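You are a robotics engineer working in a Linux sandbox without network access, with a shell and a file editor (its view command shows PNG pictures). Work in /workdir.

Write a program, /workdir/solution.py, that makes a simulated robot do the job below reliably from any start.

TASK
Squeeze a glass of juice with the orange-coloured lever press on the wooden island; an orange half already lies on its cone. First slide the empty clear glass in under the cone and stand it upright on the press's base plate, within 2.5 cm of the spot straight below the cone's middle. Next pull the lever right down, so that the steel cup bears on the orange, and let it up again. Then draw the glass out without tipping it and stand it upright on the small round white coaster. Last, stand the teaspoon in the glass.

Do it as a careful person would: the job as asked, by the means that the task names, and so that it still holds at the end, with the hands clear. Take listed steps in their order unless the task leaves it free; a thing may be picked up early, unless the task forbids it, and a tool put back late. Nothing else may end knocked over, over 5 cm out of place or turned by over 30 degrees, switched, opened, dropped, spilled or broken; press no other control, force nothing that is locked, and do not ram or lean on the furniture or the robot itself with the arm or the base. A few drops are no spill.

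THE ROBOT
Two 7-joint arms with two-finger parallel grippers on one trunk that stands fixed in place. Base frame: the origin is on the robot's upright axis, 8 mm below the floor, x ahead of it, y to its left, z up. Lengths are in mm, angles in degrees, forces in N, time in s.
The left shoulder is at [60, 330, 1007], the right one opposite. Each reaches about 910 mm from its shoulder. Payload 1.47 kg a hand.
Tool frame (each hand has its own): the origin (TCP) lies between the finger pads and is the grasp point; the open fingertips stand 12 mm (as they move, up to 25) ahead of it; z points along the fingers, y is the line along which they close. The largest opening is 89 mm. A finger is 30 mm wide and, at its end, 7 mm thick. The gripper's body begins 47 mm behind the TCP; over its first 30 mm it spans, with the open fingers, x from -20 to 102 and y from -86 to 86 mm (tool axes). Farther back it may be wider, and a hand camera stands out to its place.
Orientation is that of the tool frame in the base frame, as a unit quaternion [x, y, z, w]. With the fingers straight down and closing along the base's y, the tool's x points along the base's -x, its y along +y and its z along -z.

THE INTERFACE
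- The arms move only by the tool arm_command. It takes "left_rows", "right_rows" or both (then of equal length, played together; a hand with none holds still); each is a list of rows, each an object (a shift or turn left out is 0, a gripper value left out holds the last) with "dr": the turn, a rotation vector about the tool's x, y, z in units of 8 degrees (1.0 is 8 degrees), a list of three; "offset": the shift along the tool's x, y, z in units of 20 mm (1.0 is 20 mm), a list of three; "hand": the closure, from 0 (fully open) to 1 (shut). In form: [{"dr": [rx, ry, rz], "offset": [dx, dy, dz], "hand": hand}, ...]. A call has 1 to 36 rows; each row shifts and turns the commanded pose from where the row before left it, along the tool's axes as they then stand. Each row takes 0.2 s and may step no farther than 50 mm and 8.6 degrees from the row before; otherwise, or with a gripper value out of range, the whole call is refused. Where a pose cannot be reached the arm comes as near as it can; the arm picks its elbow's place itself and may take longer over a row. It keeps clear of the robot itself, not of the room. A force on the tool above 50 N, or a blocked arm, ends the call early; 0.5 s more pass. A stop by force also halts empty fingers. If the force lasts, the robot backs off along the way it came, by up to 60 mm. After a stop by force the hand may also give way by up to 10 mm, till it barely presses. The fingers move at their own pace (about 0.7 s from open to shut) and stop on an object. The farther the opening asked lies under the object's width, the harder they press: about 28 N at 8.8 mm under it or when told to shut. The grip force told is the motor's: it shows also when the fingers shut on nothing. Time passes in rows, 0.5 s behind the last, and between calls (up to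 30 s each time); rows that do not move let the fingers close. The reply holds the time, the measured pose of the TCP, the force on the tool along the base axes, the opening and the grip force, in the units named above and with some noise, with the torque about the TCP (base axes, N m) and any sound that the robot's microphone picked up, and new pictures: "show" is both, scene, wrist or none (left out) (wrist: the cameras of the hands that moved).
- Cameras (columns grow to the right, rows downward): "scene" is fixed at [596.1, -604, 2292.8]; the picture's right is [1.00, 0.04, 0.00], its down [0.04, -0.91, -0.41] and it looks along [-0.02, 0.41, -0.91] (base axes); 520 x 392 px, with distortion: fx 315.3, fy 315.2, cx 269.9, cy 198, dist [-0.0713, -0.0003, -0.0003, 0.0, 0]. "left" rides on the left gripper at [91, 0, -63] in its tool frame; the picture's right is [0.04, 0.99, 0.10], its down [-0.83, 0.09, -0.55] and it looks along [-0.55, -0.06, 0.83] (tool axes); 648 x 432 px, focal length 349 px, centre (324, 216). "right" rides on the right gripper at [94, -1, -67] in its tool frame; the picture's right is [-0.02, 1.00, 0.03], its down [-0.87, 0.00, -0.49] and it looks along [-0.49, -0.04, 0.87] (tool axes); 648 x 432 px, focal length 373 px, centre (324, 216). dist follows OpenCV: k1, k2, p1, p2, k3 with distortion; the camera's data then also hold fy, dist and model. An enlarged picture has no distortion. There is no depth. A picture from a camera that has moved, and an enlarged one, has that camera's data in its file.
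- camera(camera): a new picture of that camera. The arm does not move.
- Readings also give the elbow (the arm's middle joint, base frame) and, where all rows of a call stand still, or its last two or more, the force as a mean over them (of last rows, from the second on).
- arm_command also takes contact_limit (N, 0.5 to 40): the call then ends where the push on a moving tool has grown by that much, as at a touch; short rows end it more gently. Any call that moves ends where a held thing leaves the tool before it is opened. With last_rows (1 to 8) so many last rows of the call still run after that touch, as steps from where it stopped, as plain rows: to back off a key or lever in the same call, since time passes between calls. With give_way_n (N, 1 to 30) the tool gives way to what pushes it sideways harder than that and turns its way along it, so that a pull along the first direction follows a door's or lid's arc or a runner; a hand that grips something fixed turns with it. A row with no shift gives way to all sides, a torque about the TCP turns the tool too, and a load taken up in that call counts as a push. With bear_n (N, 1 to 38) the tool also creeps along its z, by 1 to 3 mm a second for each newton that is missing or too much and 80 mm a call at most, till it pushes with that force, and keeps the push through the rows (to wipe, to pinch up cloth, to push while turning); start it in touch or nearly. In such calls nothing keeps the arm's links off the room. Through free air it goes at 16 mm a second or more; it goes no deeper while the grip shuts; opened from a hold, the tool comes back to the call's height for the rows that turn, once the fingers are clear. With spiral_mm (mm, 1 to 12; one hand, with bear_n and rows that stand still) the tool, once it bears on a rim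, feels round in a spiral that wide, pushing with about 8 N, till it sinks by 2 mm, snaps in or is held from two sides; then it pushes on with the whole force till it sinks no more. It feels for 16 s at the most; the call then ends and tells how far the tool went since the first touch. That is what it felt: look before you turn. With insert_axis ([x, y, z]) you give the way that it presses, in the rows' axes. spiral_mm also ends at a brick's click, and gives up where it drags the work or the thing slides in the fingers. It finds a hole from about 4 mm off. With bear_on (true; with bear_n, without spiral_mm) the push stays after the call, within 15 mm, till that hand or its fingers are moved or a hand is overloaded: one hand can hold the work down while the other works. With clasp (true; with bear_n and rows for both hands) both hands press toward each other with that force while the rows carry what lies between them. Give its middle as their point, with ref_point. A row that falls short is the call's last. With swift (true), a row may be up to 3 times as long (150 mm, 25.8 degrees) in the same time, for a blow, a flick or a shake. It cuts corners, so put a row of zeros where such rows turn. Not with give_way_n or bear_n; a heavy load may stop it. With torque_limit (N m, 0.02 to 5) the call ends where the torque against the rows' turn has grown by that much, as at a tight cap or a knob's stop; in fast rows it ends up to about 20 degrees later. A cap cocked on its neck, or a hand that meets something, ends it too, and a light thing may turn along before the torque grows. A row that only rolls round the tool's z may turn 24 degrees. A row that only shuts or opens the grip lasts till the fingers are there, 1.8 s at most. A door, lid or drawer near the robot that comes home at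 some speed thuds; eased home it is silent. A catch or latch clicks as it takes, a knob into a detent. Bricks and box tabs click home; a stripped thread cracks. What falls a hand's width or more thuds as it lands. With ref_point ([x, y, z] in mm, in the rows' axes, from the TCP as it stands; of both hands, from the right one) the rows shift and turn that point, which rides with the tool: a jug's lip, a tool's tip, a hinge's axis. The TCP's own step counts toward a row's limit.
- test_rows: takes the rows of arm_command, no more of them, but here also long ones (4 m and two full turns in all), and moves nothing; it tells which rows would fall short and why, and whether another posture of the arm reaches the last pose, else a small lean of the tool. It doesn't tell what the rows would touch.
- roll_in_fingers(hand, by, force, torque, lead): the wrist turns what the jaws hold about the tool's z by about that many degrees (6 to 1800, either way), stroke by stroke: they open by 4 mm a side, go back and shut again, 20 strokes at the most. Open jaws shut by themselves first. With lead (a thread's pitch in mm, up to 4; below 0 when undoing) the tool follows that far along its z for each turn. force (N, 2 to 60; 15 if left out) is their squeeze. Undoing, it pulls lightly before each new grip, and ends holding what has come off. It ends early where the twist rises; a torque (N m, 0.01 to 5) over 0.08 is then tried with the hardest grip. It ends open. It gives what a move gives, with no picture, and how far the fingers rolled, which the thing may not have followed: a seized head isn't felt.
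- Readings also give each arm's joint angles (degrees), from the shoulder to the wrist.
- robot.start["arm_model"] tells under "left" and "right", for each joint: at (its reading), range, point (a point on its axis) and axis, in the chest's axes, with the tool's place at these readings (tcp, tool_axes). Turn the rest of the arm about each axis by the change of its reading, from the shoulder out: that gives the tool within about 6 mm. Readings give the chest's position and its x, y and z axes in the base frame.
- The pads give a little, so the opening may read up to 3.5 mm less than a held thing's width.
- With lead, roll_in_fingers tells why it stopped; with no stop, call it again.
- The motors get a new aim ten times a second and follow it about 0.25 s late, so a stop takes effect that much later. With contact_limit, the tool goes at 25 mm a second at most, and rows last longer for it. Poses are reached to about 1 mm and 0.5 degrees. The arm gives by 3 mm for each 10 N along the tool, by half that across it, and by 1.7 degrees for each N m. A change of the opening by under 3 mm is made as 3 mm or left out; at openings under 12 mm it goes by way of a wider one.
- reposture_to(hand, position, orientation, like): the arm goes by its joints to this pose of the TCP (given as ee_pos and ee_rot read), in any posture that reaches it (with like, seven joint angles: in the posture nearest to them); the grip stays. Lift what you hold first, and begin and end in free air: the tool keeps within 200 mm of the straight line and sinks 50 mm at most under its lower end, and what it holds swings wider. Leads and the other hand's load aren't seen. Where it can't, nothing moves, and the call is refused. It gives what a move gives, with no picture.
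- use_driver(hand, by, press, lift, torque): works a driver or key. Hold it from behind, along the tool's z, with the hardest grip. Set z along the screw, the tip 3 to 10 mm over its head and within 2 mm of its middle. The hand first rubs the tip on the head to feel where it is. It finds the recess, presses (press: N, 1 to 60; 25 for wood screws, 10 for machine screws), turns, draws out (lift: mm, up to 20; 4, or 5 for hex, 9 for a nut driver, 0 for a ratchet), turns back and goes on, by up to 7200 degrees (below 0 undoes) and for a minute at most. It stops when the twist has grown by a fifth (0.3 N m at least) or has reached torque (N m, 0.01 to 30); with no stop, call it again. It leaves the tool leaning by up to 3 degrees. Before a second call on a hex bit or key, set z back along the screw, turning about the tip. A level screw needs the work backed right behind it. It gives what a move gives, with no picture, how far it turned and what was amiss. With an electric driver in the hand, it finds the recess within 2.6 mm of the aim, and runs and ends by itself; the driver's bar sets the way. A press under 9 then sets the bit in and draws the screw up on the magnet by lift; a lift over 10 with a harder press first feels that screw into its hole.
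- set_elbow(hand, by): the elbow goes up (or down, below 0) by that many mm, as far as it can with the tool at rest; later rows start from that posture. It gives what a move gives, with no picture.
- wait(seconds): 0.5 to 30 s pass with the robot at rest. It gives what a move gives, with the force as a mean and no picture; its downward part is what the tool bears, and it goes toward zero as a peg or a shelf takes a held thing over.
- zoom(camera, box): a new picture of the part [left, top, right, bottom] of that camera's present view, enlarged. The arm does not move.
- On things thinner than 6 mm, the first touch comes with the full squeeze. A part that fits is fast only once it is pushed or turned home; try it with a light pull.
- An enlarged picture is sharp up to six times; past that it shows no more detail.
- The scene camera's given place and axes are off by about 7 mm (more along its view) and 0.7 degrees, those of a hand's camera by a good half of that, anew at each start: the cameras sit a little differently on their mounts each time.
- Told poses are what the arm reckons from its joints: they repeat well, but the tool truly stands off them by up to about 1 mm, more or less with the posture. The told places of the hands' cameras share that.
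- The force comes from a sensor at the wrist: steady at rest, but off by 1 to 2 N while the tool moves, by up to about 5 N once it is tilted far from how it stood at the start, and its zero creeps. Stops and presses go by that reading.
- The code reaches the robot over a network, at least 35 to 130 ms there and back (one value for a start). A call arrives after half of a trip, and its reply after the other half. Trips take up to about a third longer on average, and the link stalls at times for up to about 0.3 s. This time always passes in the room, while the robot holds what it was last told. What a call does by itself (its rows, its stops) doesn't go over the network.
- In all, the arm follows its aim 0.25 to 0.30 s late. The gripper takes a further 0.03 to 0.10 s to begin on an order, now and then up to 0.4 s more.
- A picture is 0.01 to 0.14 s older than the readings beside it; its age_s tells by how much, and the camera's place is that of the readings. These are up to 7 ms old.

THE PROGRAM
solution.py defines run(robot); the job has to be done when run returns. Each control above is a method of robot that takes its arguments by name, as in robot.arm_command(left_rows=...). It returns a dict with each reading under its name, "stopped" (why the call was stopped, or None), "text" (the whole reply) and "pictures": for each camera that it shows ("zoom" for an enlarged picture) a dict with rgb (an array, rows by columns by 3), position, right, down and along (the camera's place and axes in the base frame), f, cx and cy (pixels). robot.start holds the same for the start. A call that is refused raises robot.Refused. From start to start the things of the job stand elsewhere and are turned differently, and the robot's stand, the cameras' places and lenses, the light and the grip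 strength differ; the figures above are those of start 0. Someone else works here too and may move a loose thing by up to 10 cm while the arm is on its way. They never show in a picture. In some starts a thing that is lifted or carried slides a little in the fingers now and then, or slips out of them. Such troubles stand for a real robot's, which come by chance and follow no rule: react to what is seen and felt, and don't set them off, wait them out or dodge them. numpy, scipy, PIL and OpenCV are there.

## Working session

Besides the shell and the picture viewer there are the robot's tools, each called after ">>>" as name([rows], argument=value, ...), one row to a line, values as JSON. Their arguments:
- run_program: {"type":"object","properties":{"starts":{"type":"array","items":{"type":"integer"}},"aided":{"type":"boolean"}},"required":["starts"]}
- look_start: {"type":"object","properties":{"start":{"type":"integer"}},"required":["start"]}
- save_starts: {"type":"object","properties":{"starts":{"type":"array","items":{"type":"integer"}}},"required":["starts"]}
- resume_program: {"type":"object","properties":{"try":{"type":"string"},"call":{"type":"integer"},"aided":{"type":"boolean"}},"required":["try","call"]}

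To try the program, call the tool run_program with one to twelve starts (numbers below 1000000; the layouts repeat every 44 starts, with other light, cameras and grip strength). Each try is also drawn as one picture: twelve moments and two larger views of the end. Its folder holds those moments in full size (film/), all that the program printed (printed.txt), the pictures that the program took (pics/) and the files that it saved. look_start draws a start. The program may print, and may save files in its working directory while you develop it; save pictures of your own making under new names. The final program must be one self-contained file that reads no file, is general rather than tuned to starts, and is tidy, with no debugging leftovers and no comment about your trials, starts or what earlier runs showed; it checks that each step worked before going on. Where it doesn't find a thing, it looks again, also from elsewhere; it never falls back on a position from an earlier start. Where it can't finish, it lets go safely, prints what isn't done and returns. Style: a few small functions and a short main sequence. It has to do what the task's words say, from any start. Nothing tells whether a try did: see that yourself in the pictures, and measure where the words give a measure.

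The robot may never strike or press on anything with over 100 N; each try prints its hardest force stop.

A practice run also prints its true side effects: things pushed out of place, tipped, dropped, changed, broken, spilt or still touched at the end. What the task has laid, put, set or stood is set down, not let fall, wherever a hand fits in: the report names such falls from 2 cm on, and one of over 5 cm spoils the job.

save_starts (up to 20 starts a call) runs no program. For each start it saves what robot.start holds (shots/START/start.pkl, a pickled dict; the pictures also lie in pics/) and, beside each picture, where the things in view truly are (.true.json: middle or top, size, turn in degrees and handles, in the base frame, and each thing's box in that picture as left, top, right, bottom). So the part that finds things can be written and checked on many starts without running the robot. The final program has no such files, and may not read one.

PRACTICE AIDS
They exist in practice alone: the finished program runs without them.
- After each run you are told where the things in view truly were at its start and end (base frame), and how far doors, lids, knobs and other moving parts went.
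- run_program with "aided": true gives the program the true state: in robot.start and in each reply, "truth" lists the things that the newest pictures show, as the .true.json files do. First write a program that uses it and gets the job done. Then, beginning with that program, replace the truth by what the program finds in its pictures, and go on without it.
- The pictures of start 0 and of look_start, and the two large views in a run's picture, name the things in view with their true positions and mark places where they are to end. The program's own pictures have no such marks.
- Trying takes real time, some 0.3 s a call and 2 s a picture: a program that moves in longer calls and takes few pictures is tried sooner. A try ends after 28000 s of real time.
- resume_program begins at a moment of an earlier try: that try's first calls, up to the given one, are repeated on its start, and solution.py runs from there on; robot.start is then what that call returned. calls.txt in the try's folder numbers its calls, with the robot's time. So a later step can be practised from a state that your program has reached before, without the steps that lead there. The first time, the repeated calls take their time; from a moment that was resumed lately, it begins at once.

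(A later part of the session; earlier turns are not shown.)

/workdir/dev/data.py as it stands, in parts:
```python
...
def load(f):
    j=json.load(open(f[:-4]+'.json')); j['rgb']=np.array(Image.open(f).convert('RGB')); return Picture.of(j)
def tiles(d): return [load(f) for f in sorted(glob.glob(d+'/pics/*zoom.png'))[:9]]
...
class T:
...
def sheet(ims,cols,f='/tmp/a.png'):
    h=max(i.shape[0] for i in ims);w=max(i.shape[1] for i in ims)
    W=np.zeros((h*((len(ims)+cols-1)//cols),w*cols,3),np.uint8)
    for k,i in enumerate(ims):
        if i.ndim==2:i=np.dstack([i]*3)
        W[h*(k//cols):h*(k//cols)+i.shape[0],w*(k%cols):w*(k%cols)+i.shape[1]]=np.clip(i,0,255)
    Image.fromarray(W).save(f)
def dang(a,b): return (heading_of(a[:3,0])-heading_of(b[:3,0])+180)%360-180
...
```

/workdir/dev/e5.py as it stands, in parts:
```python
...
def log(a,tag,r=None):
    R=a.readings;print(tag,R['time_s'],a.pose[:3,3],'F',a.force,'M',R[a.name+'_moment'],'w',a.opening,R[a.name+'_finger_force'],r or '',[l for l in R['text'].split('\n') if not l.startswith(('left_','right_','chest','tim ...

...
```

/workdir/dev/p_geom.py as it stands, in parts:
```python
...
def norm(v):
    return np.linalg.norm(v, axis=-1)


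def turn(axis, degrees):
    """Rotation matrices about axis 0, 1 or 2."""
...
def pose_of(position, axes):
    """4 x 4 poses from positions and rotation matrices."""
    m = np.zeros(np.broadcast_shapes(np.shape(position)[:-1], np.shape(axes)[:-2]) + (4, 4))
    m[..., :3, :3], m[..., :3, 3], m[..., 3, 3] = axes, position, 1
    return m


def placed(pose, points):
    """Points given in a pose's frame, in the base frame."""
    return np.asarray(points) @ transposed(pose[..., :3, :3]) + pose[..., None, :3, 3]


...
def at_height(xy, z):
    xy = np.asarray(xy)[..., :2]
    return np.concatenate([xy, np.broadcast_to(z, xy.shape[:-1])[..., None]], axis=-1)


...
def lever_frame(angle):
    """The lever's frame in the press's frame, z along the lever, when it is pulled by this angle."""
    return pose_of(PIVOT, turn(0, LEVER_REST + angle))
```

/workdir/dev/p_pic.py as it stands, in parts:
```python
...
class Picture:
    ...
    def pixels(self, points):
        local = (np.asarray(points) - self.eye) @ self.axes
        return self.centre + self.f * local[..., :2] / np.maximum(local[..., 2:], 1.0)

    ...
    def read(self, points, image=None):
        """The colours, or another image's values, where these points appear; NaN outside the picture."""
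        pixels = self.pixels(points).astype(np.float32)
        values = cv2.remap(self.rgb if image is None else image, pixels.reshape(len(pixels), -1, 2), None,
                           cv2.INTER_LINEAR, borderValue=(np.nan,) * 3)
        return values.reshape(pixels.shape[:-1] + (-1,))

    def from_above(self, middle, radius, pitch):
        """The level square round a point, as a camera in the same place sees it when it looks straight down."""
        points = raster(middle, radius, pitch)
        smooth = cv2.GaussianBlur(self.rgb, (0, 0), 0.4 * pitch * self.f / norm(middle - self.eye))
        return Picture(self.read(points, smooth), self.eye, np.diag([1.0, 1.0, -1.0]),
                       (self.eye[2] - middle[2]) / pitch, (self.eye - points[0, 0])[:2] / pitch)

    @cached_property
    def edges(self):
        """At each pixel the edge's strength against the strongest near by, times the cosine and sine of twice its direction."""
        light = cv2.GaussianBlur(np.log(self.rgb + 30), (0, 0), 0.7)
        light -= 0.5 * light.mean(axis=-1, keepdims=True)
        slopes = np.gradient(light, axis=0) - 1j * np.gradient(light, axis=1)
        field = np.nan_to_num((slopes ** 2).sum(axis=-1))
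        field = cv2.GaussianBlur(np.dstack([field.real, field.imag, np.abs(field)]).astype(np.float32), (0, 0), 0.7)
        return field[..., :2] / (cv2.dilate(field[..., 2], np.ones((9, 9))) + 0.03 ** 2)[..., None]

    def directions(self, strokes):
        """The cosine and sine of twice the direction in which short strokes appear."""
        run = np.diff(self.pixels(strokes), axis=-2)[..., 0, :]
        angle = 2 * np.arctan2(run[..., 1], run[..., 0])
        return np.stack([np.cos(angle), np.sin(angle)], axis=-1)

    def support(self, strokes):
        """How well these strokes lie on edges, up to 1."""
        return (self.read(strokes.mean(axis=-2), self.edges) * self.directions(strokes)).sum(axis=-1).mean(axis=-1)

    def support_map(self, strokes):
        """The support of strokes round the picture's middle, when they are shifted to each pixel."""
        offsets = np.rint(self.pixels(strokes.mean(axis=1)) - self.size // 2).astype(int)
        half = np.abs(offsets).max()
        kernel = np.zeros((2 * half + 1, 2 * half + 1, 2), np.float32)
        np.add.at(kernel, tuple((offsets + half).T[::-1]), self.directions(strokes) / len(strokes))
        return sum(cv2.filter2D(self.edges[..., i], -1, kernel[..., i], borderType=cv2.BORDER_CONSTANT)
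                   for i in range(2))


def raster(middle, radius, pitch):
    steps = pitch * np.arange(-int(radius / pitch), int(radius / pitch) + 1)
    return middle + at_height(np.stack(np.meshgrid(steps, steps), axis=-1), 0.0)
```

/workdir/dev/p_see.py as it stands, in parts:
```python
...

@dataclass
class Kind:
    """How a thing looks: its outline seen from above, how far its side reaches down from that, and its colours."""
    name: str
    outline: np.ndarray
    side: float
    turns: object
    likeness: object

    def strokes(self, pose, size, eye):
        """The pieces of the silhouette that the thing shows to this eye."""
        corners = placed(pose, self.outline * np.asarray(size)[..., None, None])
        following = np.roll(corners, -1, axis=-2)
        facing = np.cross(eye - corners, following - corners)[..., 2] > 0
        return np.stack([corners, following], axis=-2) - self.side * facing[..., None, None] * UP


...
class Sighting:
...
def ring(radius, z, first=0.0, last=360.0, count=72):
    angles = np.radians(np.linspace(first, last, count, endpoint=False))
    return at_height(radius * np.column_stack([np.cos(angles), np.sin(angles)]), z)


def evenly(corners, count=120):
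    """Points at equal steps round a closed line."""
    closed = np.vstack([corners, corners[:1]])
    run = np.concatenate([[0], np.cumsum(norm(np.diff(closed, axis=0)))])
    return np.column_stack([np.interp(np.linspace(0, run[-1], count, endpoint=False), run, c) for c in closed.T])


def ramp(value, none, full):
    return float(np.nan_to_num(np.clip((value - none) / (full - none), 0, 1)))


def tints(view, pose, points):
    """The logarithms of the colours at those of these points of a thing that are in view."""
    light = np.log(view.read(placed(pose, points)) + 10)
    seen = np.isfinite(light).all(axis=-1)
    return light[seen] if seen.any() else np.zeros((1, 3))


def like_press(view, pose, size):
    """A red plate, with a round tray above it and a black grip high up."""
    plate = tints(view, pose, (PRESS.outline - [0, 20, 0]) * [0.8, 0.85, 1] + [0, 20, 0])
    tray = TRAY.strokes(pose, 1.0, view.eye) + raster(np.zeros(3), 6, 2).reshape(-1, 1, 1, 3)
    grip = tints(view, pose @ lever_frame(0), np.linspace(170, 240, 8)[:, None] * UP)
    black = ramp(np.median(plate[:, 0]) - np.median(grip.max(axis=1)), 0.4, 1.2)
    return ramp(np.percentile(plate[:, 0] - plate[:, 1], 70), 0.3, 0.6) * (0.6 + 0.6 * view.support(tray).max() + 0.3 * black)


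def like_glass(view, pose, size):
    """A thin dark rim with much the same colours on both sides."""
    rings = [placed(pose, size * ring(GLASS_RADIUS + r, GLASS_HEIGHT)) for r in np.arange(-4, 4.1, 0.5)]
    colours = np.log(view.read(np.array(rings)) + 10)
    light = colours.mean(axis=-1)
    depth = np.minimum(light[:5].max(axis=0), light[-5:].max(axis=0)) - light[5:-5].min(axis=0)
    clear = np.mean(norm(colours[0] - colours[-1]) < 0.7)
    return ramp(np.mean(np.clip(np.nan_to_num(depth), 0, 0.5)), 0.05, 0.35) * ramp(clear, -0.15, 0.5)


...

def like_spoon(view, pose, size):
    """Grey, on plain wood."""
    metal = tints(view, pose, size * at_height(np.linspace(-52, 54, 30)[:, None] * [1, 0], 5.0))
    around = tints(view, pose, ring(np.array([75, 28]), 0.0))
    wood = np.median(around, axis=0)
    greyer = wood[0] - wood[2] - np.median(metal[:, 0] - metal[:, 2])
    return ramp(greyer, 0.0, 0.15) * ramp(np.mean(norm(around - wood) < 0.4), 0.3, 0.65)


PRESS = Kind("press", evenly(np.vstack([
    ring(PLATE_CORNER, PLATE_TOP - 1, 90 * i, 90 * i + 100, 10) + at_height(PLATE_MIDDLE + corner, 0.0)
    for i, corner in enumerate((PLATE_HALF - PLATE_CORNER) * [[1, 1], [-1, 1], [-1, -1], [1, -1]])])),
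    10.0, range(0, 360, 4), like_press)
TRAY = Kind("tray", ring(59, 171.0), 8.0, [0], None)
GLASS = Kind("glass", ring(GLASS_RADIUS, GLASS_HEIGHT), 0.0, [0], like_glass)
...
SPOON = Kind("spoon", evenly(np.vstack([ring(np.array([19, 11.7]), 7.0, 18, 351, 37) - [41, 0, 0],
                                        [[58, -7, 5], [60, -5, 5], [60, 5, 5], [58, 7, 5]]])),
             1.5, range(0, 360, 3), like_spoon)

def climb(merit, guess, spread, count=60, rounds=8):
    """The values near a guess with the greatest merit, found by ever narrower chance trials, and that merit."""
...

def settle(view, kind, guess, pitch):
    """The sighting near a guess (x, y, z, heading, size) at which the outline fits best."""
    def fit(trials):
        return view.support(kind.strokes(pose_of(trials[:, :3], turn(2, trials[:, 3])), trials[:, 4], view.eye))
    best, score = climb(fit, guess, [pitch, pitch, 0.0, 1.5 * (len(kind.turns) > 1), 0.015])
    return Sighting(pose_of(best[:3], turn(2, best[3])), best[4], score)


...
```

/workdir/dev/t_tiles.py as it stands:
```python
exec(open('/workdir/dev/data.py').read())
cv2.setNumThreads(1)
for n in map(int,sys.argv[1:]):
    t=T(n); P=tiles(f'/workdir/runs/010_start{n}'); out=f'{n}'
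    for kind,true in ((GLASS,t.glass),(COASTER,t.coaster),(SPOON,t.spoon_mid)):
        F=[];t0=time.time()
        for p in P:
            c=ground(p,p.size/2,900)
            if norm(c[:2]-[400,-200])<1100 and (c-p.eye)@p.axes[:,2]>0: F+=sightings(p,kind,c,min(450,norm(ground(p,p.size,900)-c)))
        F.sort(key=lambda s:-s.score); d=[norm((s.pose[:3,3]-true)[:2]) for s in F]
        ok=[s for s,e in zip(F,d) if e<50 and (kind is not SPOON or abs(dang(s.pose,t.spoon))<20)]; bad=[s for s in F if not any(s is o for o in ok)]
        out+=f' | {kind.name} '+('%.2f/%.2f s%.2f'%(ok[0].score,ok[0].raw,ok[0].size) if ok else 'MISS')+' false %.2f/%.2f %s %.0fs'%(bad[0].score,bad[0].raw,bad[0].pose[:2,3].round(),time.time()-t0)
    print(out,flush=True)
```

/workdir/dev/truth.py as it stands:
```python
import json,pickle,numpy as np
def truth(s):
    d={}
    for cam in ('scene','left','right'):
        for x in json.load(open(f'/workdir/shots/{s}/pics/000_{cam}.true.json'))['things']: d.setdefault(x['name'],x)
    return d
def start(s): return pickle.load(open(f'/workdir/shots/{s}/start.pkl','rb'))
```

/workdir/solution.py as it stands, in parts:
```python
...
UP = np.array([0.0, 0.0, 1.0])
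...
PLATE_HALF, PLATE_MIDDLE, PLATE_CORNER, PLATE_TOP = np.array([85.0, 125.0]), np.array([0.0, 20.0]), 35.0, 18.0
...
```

```bash
kill -- -$(cat /tmp/bash_jobs.1000/101315688e67/pid); cd /workdir && python3 - <<'E'
s=open('dev/p_see.py').read()
a=s.index('def settle')
s=s[:a]+'''def top_view(picture, kind, near, radius, detail):
    """The view from above, at the height of a thing's outline, with up to so many pixels to its extent."""
    pitch = max(0.8 * norm(near - picture.eye) / picture.f, kind.extent / detail)
    return picture.from_above(near + kind.outline[0, 2] * UP, radius + 1.3 * kind.extent, pitch), pitch


def settle(picture, kind, guess):
    """The sighting near a guess (x, y, z, heading, size) at which the outline fits best."""
    def fit(trials):
        return view.support(kind.strokes(pose_of(trials[:, :3], turn(2, trials[:, 3])), trials[:, 4], view.eye))

    for detail in (25, 60):
        view, pitch = top_view(picture, kind, guess[:3], 10.0, detail)
        guess, score = climb(fit, guess, [pitch, pitch, 0, 60 * kind.turns / detail, 1 / detail], 50, 7)
    pose = pose_of(guess[:3], turn(2, guess[3]))
    match = Sighting(pose, guess[4], score * ramp(abs(guess[4] - 1), 0.18, 0.09) * kind.likeness(picture, pose, guess[4]))
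    match.raw = score  #DEV
    return match


def sightings(picture, kind, near, radius, heading=None, count=4):
    """The best matches of a kind of thing that stands at the height of a point and within radius of it."""
    view, pitch = top_view(picture, kind, near, radius, 25)
    if kind.turns:
        shapes = [(h, 1.0) for h in (range(0, 360, 5) if heading is None else heading + np.arange(-30, 31, 5))]
    else:
        shapes = [(0.0, size) for size in (0.95, 1.0, 1.05)]
    maps = np.array([view.support_map(kind.strokes(pose_of(near, turn(2, h)), size, view.eye)) for h, size in shapes])
    places = raster(near, radius + 1.3 * kind.extent, pitch)
    best, found = np.where(norm(places - near) < radius, maps.max(axis=0), 0), []
    for _ in range(count):
        row, column = np.unravel_index(np.argmax(best), best.shape)
        if best[row, column] < 0.15:
            break
        h, size = shapes[np.argmax(maps[:, row, column])]
        flips = (0, 180) if kind.turns and heading is None else (0,)
        found += [settle(picture, kind, np.array([*places[row, column], h + flip, size])) for flip in flips]
        best[norm(places - places[row, column]) < 0.6 * kind.extent] = 0
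    return found
'''
s=s.replace('''    turns: object
    likeness: object
''','''    turns: bool
    likeness: object

    @property
    def extent(self):
        return norm(self.outline[:, :2]).max()
''')
s=s.replace('range(0, 360, 4), like_press','True, like_press').replace('range(0, 360, 3), like_spoon','True, like_spoon').replace(' [0], ',' False, ')
# the press kind is centred on the plate
s=s.replace('at_height(PLATE_MIDDLE + corner, 0.0)','at_height(corner, 0.0)').replace('ring(59, 171.0)','ring(59, 171.0) - at_height(PLATE_MIDDLE, 0.0)')
a=s.index('def like_press'); b=s.index('def like_glass')
s=s[:a]+'''def like_press(view, pose, size):
    """A bright red plate, with a round tray above it and a black grip high up."""
    plate, wood = tints(view, pose, PRESS.outline * [0.8, 0.85, 1]), tints(view, pose, PRESS.outline * [1.35, 1.25, 0])
    red = ramp(np.percentile(plate[:, 0] - plate[:, 1], 80), 0.25, 0.55)
    bright = ramp(np.median(plate[:, 0]) - np.percentile(wood[:, 0], 70), -0.7, -0.3)
    tray = view.support(TRAY.strokes(pose, 1.0, view.eye) + raster(np.zeros(3), 6, 2).reshape(-1, 1, 1, 3)).max()
    grip = tints(view, pose, placed(lever_frame(0), np.linspace(170 * UP, 240 * UP, 8)) - at_height(PLATE_MIDDLE, 0.0))
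    black = ramp(np.median(plate[:, 0]) - np.median(grip.max(axis=1)), 0.4, 1.2)
    return red * bright * (0.5 + tray + 0.4 * black)


'''+s[b:]
open('dev/p_see.py','w').write(s)
E
grep -n "False, " dev/p_see.py
cat > dev/t_press.py <<'E'
exec(open('/workdir/dev/data.py').read())
cv2.setNumThreads(1)
for n in range(32):
    t=T(n); p=load(f'/workdir/shots/{n}/pics/000_scene.png'); t0=time.time(); tp=t.press@pose_of([0,20,0],np.eye(3))
    F=sorted(sightings(p,PRESS,np.array([600,0,900.]),750,count=20),key=lambda s:-s.score)
    print(n,(F[0].pose-tp)[:2,3],'%.1f'%dang(F[0].pose,tp),'size %.2f'%F[0].size,[(round(float(s.score),2),round(float(s.raw),2),int(norm((s.pose-tp)[:2,3]))) for s in F[:3]],'%.1fs'%(time.time()-t0))
E
export OMP_NUM_THREADS=1; timeout 500 python3 dev/t_press.py > /tmp/o1 & timeout 500 python3 dev/t_tiles.py 1 4 5 9 10 14 15 19 21 23 27 30; wait; cat /tmp/o1
```

```text
98:TRAY = Kind("tray", ring(59, 171.0) - at_height(PLATE_MIDDLE, 0.0), 8.0, False, None)
99:GLASS = Kind("glass", ring(GLASS_RADIUS, GLASS_HEIGHT), 0.0, False, like_glass)
100:COASTER = Kind("coaster", ring(50, COASTER_TOP), 2.0, False, like_coaster)
1 | glass 0.64/0.64 s1.02 false 0.06/0.23 [ 387. -380.] 2s | coaster 0.83/0.83 s1.04 false 0.18/0.24 [ 806. -364.] 1s | spoon 0.59/0.59 s1.02 false 0.38/0.38 [ 478. -202.] 6s
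4 | glass 0.68/0.68 s0.94 false 0.09/0.31 [517. 380.] 2s | coaster 0.80/0.80 s0.96 false 0.22/0.36 [ 55. 296.] 1s | spoon MISS false 0.31/0.31 [ 410. -427.] 7s
5 | glass 0.52/0.52 s1.01 false 0.10/0.33 [ 532. -551.] 2s | coaster 0.85/0.85 s0.98 false 0.27/0.27 [ 60. 437.] 1s | spoon 0.62/0.62 s0.99 false 0.30/0.30 [ 386. -705.] 9s
9 | glass 0.67/0.67 s1.05 false 0.10/0.39 [588. 364.] 2s | coaster 0.82/0.82 s1.03 false 0.23/0.23 [ -35. -279.] 1s | spoon 0.59/0.59 s1.05 false 0.29/0.29 [ 354. -505.] 9s
10 | glass 0.65/0.65 s0.98 false 0.05/0.49 [756. 714.] 2s | coaster 0.43/0.43 s0.99 false 0.15/0.22 [ 369. -686.] 1s | spoon 0.50/0.50 s1.01 false 0.31/0.31 [ 525. -315.] 8s
14 | glass 0.62/0.62 s1.06 false 0.05/0.42 [-142. -243.] 1s | coaster 0.40/0.40 s0.98 false 0.41/0.46 [  11. -440.] 1s | spoon 0.31/0.51 s1.07 false 0.32/0.40 [1149.  250.] 6s
15 | glass MISS false 0.05/0.35 [1103. -982.] 2s | coaster 0.82/0.82 s1.00 false 0.24/0.24 [ 84. 751.] 1s | spoon 0.48/0.48 s1.02 false 0.30/0.30 [  90. -904.] 7s
19 | glass 0.72/0.72 s0.95 false 0.02/0.35 [-47.  96.] 1s | coaster 0.78/0.78 s1.05 false 0.26/0.26 [67. 20.] 1s | spoon 0.64/0.64 s1.00 false 0.29/0.29 [ 192. -947.] 5s
21 | glass 0.70/0.70 s0.98 false 0.28/0.40 [ 620. -115.] 2s | coaster 0.84/0.84 s0.99 false 0.29/0.51 [ 90. 321.] 1s | spoon 0.49/0.49 s0.96 false 0.25/0.25 [ 380. -287.] 9s
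23 | glass MISS false 0.04/0.21 [-27. 139.] 1s | coaster 0.75/0.75 s1.00 false 0.31/0.41 [  49. -418.] 1s | spoon 0.51/0.51 s0.97 false 0.37/0.43 [-111. -635.] 6s
27 | glass 0.61/0.61 s1.00 false 0.07/0.43 [864. 118.] 2s | coaster 0.59/0.59 s1.02 false 0.21/0.21 [-11. 623.] 1s | spoon MISS false 0.20/0.40 [458. 473.] 6s
30 | glass 0.66/0.66 s1.01 false 0.06/0.28 [ 219. -110.] 2s | coaster 0.79/0.79 s1.03 false 0.24/0.24 [112. 784.] 1s | spoon MISS false 0.27/0.36 [463.  71.] 8s
0 [-0.5  6.6] 0.4 size 1.00 [(0.47, 0.41, 6), (0.27, 0.41, 6), (0.12, 0.31, 733)] 2.0s
1 [ -40.  -564.3] 114.7 size 0.99 [(0.04, 0.35, 565), (0.5, 0.44, 14), (nan, 0.38, 1012)] 2.0s
2 [305.1 139.4] -27.4 size 1.01 [(0.1, 0.29, 335), (0.05, 0.29, 335), (0.58, 0.51, 11)] 2.0s
3 [ 4.8 11. ] 0.6 size 0.98 [(0.67, 0.52, 11), (0.32, 0.53, 12), (0.12, 0.18, 117)] 1.9s
4 [-1.3 13. ] 0.8 size 0.97 [(0.39, 0.36, 13), (0.22, 0.36, 13), (0.12, 0.22, 99)] 1.9s
5 [ 7.5 18.9] -0.9 size 1.00 [(0.45, 0.37, 20), (0.22, 0.33, 21), (0.12, 0.28, 523)] 2.0s
6 [-4.5  6.5] -1.0 size 0.98 [(0.47, 0.4, 7), (0.29, 0.4, 7), (0.26, 0.29, 147)] 2.0s
7 [-12.4  12.5] -0.0 size 1.00 [(0.51, 0.46, 17), (0.29, 0.46, 17), (0.14, 0.23, 92)] 2.0s
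8 [-14.  -18.2] -1.5 size 0.97 [(0.51, 0.44, 23), (0.28, 0.44, 23), (0.15, 0.34, 918)] 1.9s
9 [ 8.6 20. ] -0.7 size 0.99 [(0.75, 0.58, 21), (0.37, 0.58, 21), (0.18, 0.28, 137)] 1.9s
10 [-3.1 -1.9] -2.5 size 0.98 [(0.63, 0.5, 3), (0.37, 0.5, 3), (0.3, 0.33, 456)] 1.9s
11 [-1.8 12.5] 0.1 size 0.98 [(0.64, 0.54, 12), (0.33, 0.53, 12), (0.14, 0.25, 141)] 1.9s
12 [-20.7  11.1] 0.5 size 0.96 [(0.48, 0.47, 23), (0.36, 0.44, 717), (0.33, 0.32, 887)] 1.9s
13 [  5.5 -12.1] -0.1 size 0.98 [(0.51, 0.42, 13), (0.27, 0.42, 13), (0.15, 0.42, 384)] 1.9s
14 [0.9 2.7] -0.5 size 1.02 [(0.57, 0.52, 2), (0.33, 0.52, 3), (0.07, 0.32, 667)] 2.0s
15 [-5.2  0.1] 0.2 size 0.98 [(0.43, 0.37, 5), (0.24, 0.37, 5), (0.11, 0.29, 517)] 1.9s
16 [ -7.2 -10.8] 1.2 size 0.97 [(0.64, 0.55, 12), (0.39, 0.52, 508), (0.33, 0.55, 12)] 1.9s
17 [-6.4  8. ] 1.6 size 0.98 [(0.58, 0.49, 10), (0.28, 0.49, 10), (0.2, 0.29, 696)] 1.9s
18 [ 7. 14.] 5.0 size 1.00 [(0.47, 0.37, 15), (0.32, 0.37, 15), (0.24, 0.27, 133)] 1.9s
19 [ 4.8 20. ] -0.2 size 0.99 [(0.51, 0.48, 20), (0.29, 0.48, 20), (0.12, 0.3, 593)] 1.9s
20 [  7.1 -16.2] -1.9 size 0.98 [(0.59, 0.51, 17), (0.32, 0.5, 17), (0.18, 0.25, 140)] 1.9s
21 [15.1  1.9] -1.3 size 1.00 [(0.62, 0.49, 15), (0.26, 0.49, 15), (0.09, 0.21, 93)] 2.0s
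22 [-17.4  13.1] -0.6 size 0.99 [(0.55, 0.44, 21), (0.39, 0.44, 21), (0.05, 0.38, 418)] 2.0s
23 [20.7 35.3] 0.9 size 1.02 [(0.71, 0.6, 40), (0.43, 0.59, 41), (0.24, 0.42, 593)] 1.9s
24 [11.6  1.5] -0.6 size 0.99 [(0.65, 0.55, 11), (0.33, 0.54, 11), (0.13, 0.42, 441)] 1.9s
25 [ 9.  -6.4] 0.1 size 0.97 [(0.55, 0.48, 11), (0.31, 0.48, 11), (0.18, 0.33, 480)] 2.0s
26 [ 9.2 29.7] -0.7 size 0.98 [(0.56, 0.47, 31), (0.29, 0.47, 30), (0.16, 0.42, 423)] 1.9s
27 [-19.9   1.3] 5.4 size 0.98 [(0.27, 0.36, 19), (0.22, 0.37, 15), (0.15, 0.22, 554)] 1.9s
28 [-29.9  -2.7] 0.3 size 0.97 [(0.59, 0.48, 29), (0.28, 0.48, 30), (0.0, 0.28, 289)] 1.9s
29 [ 16.  -11.1] -0.9 size 0.99 [(0.67, 0.51, 19), (0.49, 0.51, 19), (0.28, 0.4, 509)] 2.0s
30 [3.9 9.4] -0.1 size 1.01 [(0.55, 0.49, 10), (0.33, 0.49, 10), (0.15, 0.24, 89)] 1.9s
31 [ 15.1 -14.8] -1.6 size 0.99 [(0.42, 0.38, 21), (0.24, 0.38, 21), (0.19, 0.28, 161)] 1.9s
```

```bash
cd /workdir && python3 - <<'E'
s=open('dev/p_pic.py').read()
s=s.replace('''        return (self.read(strokes.mean(axis=-2), self.edges) * self.directions(strokes)).sum(axis=-1).mean(axis=-1)''','''        edges = np.nan_to_num(self.read(strokes.mean(axis=-2), self.edges))
        return (edges * self.directions(strokes)).sum(axis=-1).mean(axis=-1)''')
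open('dev/p_pic.py','w').write(s)
E
cat > /tmp/v.py <<'E'
exec(open('/workdir/dev/data.py').read())
ims=[]
for n,kind in ((4,SPOON),(27,SPOON),(30,SPOON),(14,SPOON),(23,GLASS),(15,GLASS)):
    t=T(n); P=tiles(f'/workdir/runs/010_start{n}'); c=t.spoon_mid if kind is SPOON else t.glass
    p=min(P,key=lambda p:np.abs(p.pixels(c+kind.outline[0,2]*UP)/p.size-.5).max())
    view,pitch=top_view(p,kind,c,150,25)
    maps=np.array([view.support_map(kind.strokes(pose_of(c,turn(2,h)),1.,view.eye)) for h in range(0,360,5)]).max(0)
    F=sightings(p,kind,c,150); print(n,[(round(float(s.score),2),round(float(s.raw),2),int(norm((s.pose[:3,3]-c)))) for s in F],maps.max())
    ims+=[cv2.resize(np.float32(i),(320,320)) for i in (np.nan_to_num(view.rgb),norm(view.edges)*255,maps*450)]
sheet(ims,6)
E
python3 /tmp/v.py
```

```text
4 [(0.45, 0.45, 18), (0.21, 0.29, 19), (0.0, 0.28, 33), (0.01, 0.19, 30), (0.0, 0.23, 91), (0.0, 0.23, 86), (0.0, 0.14, 115), (0.0, 0.11, 113)] 0.31455198
27 [(0.38, 0.38, 13), (0.28, 0.28, 12), (0.24, 0.26, 37), (0.16, 0.17, 37), (0.0, 0.3, 89), (0.0, 0.29, 90), (0.0, 0.26, 96), (0.0, 0.23, 98)] 0.37683642
30 [(0.46, 0.46, 5), (0.35, 0.35, 6), (0.0, 0.38, 152), (0.0, 0.44, 152), (0.0, 0.4, 134), (0.0, 0.41, 135), (0.0, 0.38, 131), (0.0, 0.38, 131)] 0.52481025
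14 [(0.35, 0.5, 4), (0.17, 0.3, 5), (0.07, 0.41, 155), (0.1, 0.33, 151), (0.0, 0.26, 71), (0.0, 0.3, 66), (0.0, 0.39, 135), (0.0, 0.44, 145)] 0.47929806
23 [(0.68, 0.68, 37), (0.0, 0.21, 129), (0.0, 0.18, 104), (0.0, 0.17, 146)] 0.62675524
15 [(0.54, 0.54, 8), (0.0, 0.23, 55), (0.0, 0.23, 144), (0.0, 0.2, 134)] 0.4974854
```

View /tmp/a.png

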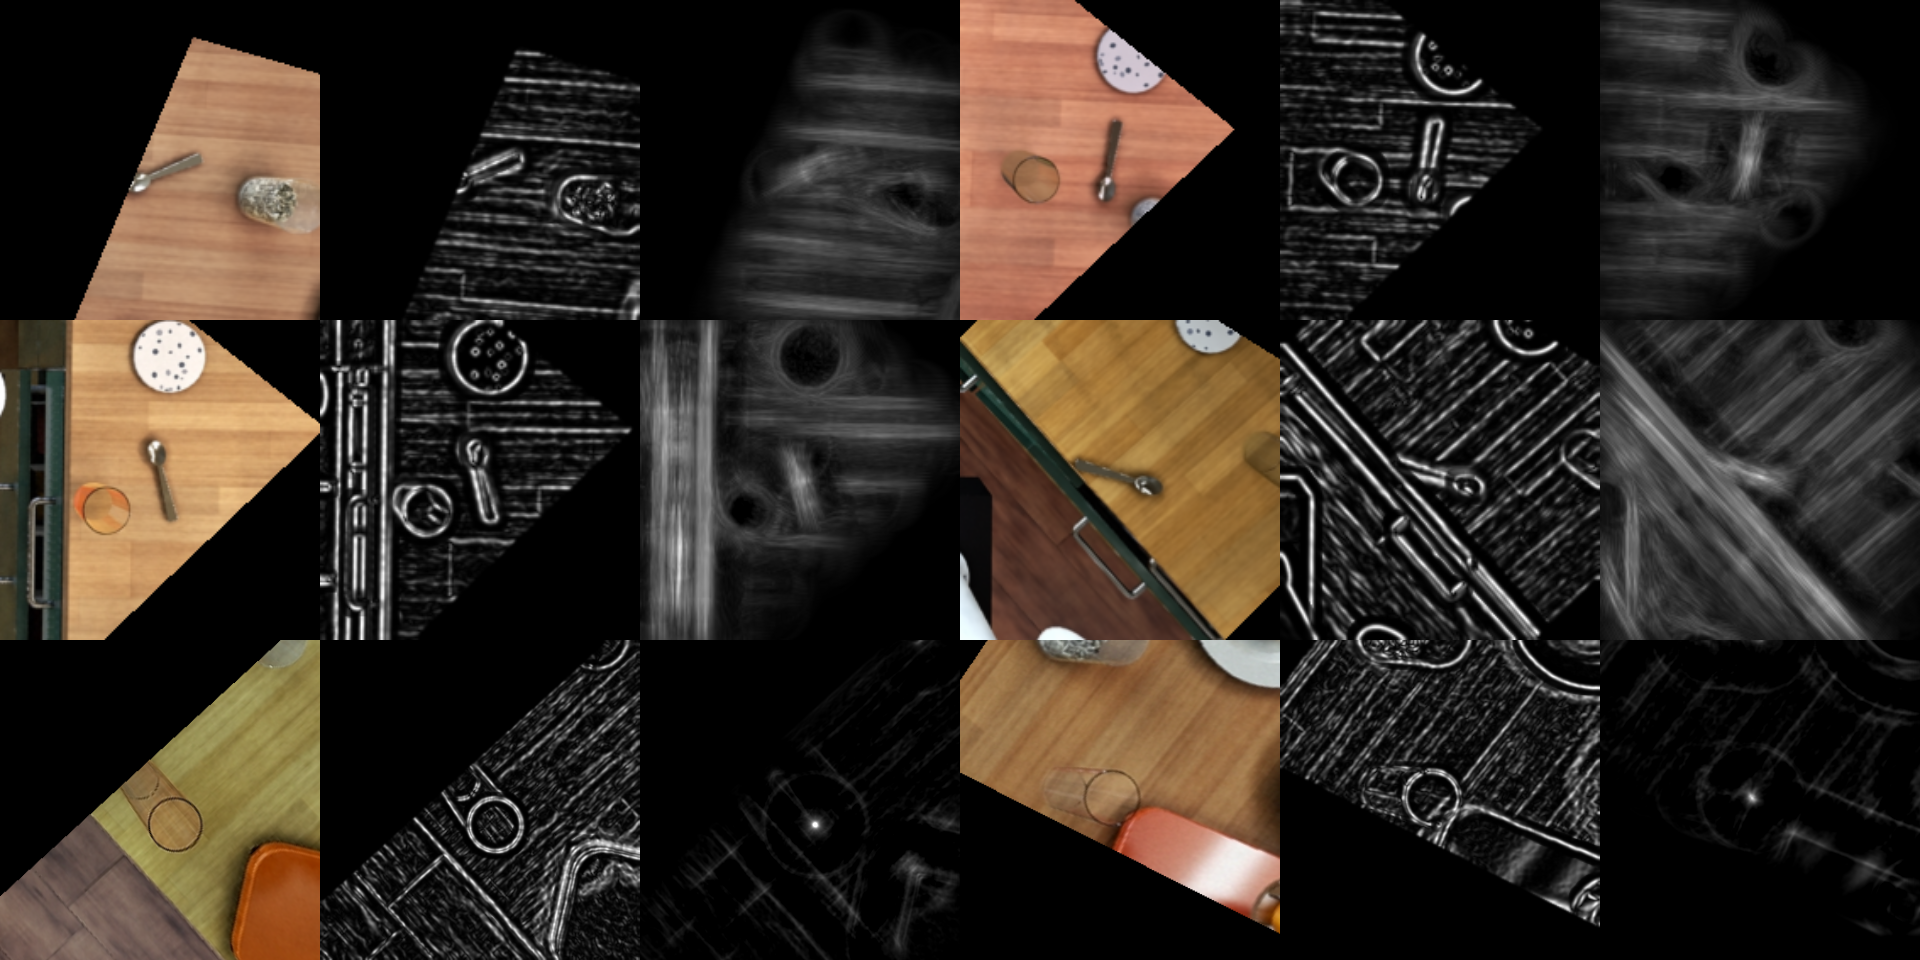

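```bash
cd /workdir && python3 - <<'E'
s=open('dev/p_pic.py').read()
a=s.index('    def support_map'); b=s.index('def raster')
s=s[:a]+'''    def matches(self, field, points, weights):
        """The weighted mean of a field at points round the picture's middle, when they are shifted to each pixel."""
        offsets = np.rint(self.pixels(points) - self.size // 2).astype(int)
        half = np.abs(offsets).max()
        kernel = np.zeros((2 * half + 1, 2 * half + 1, field.shape[2]), np.float32)
        np.add.at(kernel, tuple((offsets + half).T[::-1]), weights / len(points))
        return sum(cv2.filter2D(field[..., i], -1, kernel[..., i], borderType=cv2.BORDER_CONSTANT)
                   for i in range(field.shape[2]))


'''+s[b:]
s=s.replace('''    def directions(self''','''    @cached_property
    def specks(self):
        """How much each pixel stands out from the colour round it, up to 1."""
        ground = cv2.medianBlur(np.nan_to_num(self.rgb).astype(np.uint8), 21)
        return np.nan_to_num(np.clip(4 * norm(np.log((self.rgb + 10) / (ground + 10.0))) - 0.6, 0, 1))[..., None]

    def directions(self''')
open('dev/p_pic.py','w').write(s)
s=open('dev/p_see.py').read()
s=s.replace('''* UP


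@dataclass
class Sighting''','''* UP

    def chances(self, view, pose, size):
        """How well the thing fits a view from above, when shifted from its middle to each pixel."""
        if self is SPOON:
            weights = 2 * np.repeat([[1.0], [-1.0]], len(SPOON_INSIDE), axis=0)
            return view.matches(view.specks, placed(pose, np.vstack([SPOON_INSIDE, SPOON_OUTSIDE])), weights)
        strokes = self.strokes(pose, size, view.eye)
        return view.matches(view.edges, strokes.mean(axis=1), view.directions(strokes))


@dataclass
class Sighting''')
s=s.replace("view.support_map(kind.strokes(pose_of(near, turn(2, h)), size, view.eye))","kind.chances(view, pose_of(near, turn(2, h)), size)")
s=s.replace('''True, like_spoon)
''','''True, like_spoon)
SPOON_INSIDE = evenly(np.array([[-57, 0, 7], [-42, -9, 7], [-22, -1, 6], [57, -4, 5],
                                [57, 4, 5], [-22, 1, 6], [-42, 9, 7]]))
SPOON_OUTSIDE = evenly(np.array([[-68, -10, 0], [-42, -20, 0], [-12, -11, 0], [68, -13, 0],
                                 [68, 13, 0], [-12, 11, 0], [-42, 20, 0], [-68, 10, 0]]))
''')
a=s.index('def like_spoon'); b=s.index('PRESS = Kind')
s=s[:a]+'''def like_spoon(view, pose, size):
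    """Grey on plain wood, with a round bowl."""
    metal, around = tints(view, pose, size * SPOON_INSIDE), tints(view, pose, size * SPOON_OUTSIDE * [1.05, 1.3, 1])
    wood = np.median(around, axis=0)
    grey = ramp(wood[0] - wood[2] - np.median(metal[:, 0] - metal[:, 2]), 0.0, 0.12)
    plain = ramp(np.mean(norm(around - wood) < 0.4), 0.3, 0.6)
    bowl = max(view.support(SPOON.strokes(pose, size, view.eye)[:36]), 0)
    return grey * plain * (0.5 + 1.5 * bowl)


'''+s[b:]
open('dev/p_see.py','w').write(s)
E
python3 /tmp/v.py 2>&1 | tail -1; sed -i 's/view.support_map(kind.strokes(pose_of(c,turn(2,h)),1.,view.eye))/kind.chances(view,pose_of(c,turn(2,h)),1.)/' /tmp/v.py; python3 /tmp/v.py;  export OMP_NUM_THREADS=1; timeout 500 python3 dev/t_tiles.py 1 4 5 9 10 14 & timeout 500 python3 dev/t_tiles.py 15 19 21 23 27 30; wait
```

```text
AttributeError: 'Picture' object has no attribute 'support_map'
4 [(0.17, 0.23, 18), (0.32, 0.42, 18), (0.08, 0.17, 45), (0.05, 0.1, 44), (0.01, 0.04, 19), (0.0, 0.02, 23), (0.0, 0.17, 24), (0.0, 0.22, 33)] 0.4735629099279305
27 [(0.4, 0.38, 13), (0.27, 0.28, 12), (0.09, 0.24, 42), (0.06, 0.16, 39), (0.0, 0.22, 126), (0.02, 0.17, 136), (0.0, 0.13, 77), (0.0, 0.08, 74)] 0.8858604585337432
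30 [(0.56, 0.46, 5), (0.0, 0.34, 5), (0.07, 0.33, 151), (0.02, 0.29, 151), (0.12, 0.23, 37), (0.0, 0.26, 28), (0.1, 0.31, 140), (0.05, 0.33, 141)] 0.8368376824242114
14 [(0.13, 0.28, 116), (0.0, 0.23, 116), (0.07, 0.26, 141), (0.11, 0.21, 139), (0.1, 0.22, 47), (0.09, 0.18, 41), (0.0, 0.4, 103), (0.0, 0.26, 94)] 0.7337055153760509
23 [(0.68, 0.68, 37), (0.0, 0.21, 129), (0.0, 0.18, 104), (0.0, 0.17, 146)] 0.62675524
15 [(0.54, 0.54, 8), (0.0, 0.23, 55), (0.0, 0.23, 144), (0.0, 0.2, 134)] 0.4974854
1 | glass 0.64/0.64 s1.02 false 0.06/0.23 [ 387. -380.] 1s | coaster 0.83/0.83 s1.04 false 0.18/0.24 [ 806. -364.] 1s | spoon 0.61/0.59 s1.02 false 0.35/0.38 [ 478. -202.] 4s
15 | glass MISS false 0.04/0.35 [1102. -982.] 2s | coaster 0.82/0.82 s1.00 false 0.25/0.25 [ 84. 751.] 1s | spoon 0.47/0.48 s1.02 false 0.29/0.31 [  90. -904.] 5s
19 | glass 0.73/0.73 s0.95 false 0.05/0.28 [-124. -255.] 1s | coaster 0.77/0.77 s1.05 false 0.26/0.26 [67. 18.] 1s | spoon MISS false 0.25/0.38 [-132.  178.] 3s
4 | glass 0.68/0.68 s0.94 false 0.09/0.31 [517. 380.] 2s | coaster 0.80/0.80 s0.96 false 0.22/0.36 [ 55. 296.] 1s | spoon MISS false 0.18/0.33 [221. 509.] 5s
21 | glass 0.70/0.70 s0.98 false 0.27/0.40 [ 619. -115.] 2s | coaster 0.85/0.85 s0.99 false 0.30/0.51 [ 90. 321.] 1s | spoon MISS false 0.19/0.28 [1057.  153.] 7s
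5 | glass 0.52/0.52 s1.01 false 0.10/0.33 [ 532. -551.] 3s | coaster 0.85/0.85 s0.98 false 0.27/0.27 [ 60. 437.] 2s | spoon MISS false 0.23/0.43 [1352. -630.] 7s
23 | glass MISS false 0.09/0.26 [  566. -1069.] 1s | coaster 0.75/0.75 s1.00 false 0.31/0.42 [  49. -419.] 1s | spoon MISS false 0.28/0.39 [-128. -608.] 5s
9 | glass 0.67/0.67 s1.05 false 0.10/0.39 [588. 364.] 3s | coaster 0.82/0.82 s1.03 false 0.23/0.23 [ -35. -279.] 2s | spoon MISS false 0.24/0.26 [1113.  262.] 6s
27 | glass 0.61/0.61 s1.00 false 0.07/0.43 [864. 118.] 2s | coaster 0.59/0.59 s1.03 false 0.21/0.21 [-11. 623.] 1s | spoon 0.40/0.38 s0.96 false 0.27/0.28 [835.  51.] 4s
30 | glass 0.66/0.66 s1.00 false 0.06/0.28 [ 219. -110.] 2s | coaster 0.79/0.79 s1.03 false 0.25/0.25 [113. 784.] 1s | spoon 0.00/0.30 s1.12 false 0.40/0.34 [479. 684.] 5s
10 | glass 0.65/0.65 s0.98 false 0.05/0.49 [756. 714.] 2s | coaster 0.43/0.43 s0.99 false 0.15/0.22 [ 369. -686.] 1s | spoon MISS false 0.14/0.26 [106. 525.] 6s
14 | glass 0.62/0.62 s1.06 false 0.07/0.39 [ 535. -773.] 1s | coaster 0.40/0.40 s0.98 false 0.41/0.46 [  11. -440.] 1s | spoon 0.08/0.17 s0.92 false 0.19/0.29 [  684. -1168.] 4s
```

```bash
cd /workdir && cat > /tmp/v.py <<'E'
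exec(open('/workdir/dev/data.py').read())
ims=[]
for n in (5,9,10,14,19,21,23,30):
    kind=SPOON
    t=T(n); P=tiles(f'/workdir/runs/010_start{n}'); c=t.spoon_mid if kind is SPOON else t.glass
    p=min(P,key=lambda p:np.abs(p.pixels(c+kind.outline[0,2]*UP)/p.size-.5).max())
    view,pitch=top_view(p,kind,c,150,25)
    maps=np.array([kind.chances(view,pose_of(c,turn(2,h)),1.) for h in range(0,360,5)]).max(0)
    F=sightings(p,kind,c,150); print(n,[(round(float(s.score),2),round(float(s.raw),2),int(norm((s.pose[:3,3]-c)))) for s in F],maps.max())
    ims+=[cv2.resize(np.float32(i),(320,320)) for i in (np.nan_to_num(view.rgb),norm(view.specks)*255,maps*255)]
sheet(ims,6)
E
python3 /tmp/v.py
```

```text
5 [(0.26, 0.3, 14), (0.79, 0.62, 15), (0.0, 0.13, 131), (0.0, 0.14, 125), (0.08, 0.15, 29), (0.2, 0.28, 39), (0.0, 0.15, 142), (0.0, 0.17, 143)] 0.7342878722627953
9 [(0.14, 0.21, 119), (0.05, 0.17, 126), (0.22, 0.28, 18), (0.69, 0.59, 16), (0.21, 0.29, 122), (0.17, 0.2, 123), (0.04, 0.17, 84), (0.0, 0.28, 88)] 0.5814779964123259
10 [(0.24, 0.29, 9), (0.6, 0.5, 14), (0.0, 0.01, 111), (0.0, 0.01, 107), (0.0, 0.28, 151), (0.0, 0.28, 156), (0.07, 0.13, 66), (0.1, 0.11, 69)] 0.6743571647666576
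14 [(0.13, 0.28, 116), (0.0, 0.23, 116), (0.07, 0.26, 141), (0.11, 0.21, 139), (0.1, 0.22, 47), (0.09, 0.18, 41), (0.0, 0.4, 103), (0.0, 0.26, 94)] 0.7337055153760509
19 [(0.21, 0.28, 6), (0.8, 0.64, 8), (0.0, 0.2, 146), (0.01, 0.22, 156), (0.0, 0.24, 93), (0.0, 0.23, 85), (0.09, 0.18, 61), (0.1, 0.15, 77)] 0.7151250533302689
21 [(0.0, 0.28, 146), (0.15, 0.33, 143), (0.69, 0.49, 9), (0.09, 0.23, 7), (0.03, 0.06, 116), (0.05, 0.09, 115), (0.0, 0.01, 36), (0.01, 0.01, 39)] 0.732849401050838
23 [(0.55, 0.51, 31), (0.2, 0.25, 32), (0.0, 0.23, 101), (0.0, 0.24, 101), (0.0, 0.24, 134), (0.0, 0.29, 134), (0.14, 0.18, 59), (0.12, 0.22, 69)] 0.5680528924970123
30 [(0.55, 0.46, 5), (0.0, 0.34, 7), (0.14, 0.33, 151), (0.02, 0.29, 151), (0.0, 0.36, 30), (0.1, 0.24, 30), (0.15, 0.31, 140), (0.08, 0.32, 141)] 0.8368376824242114
```

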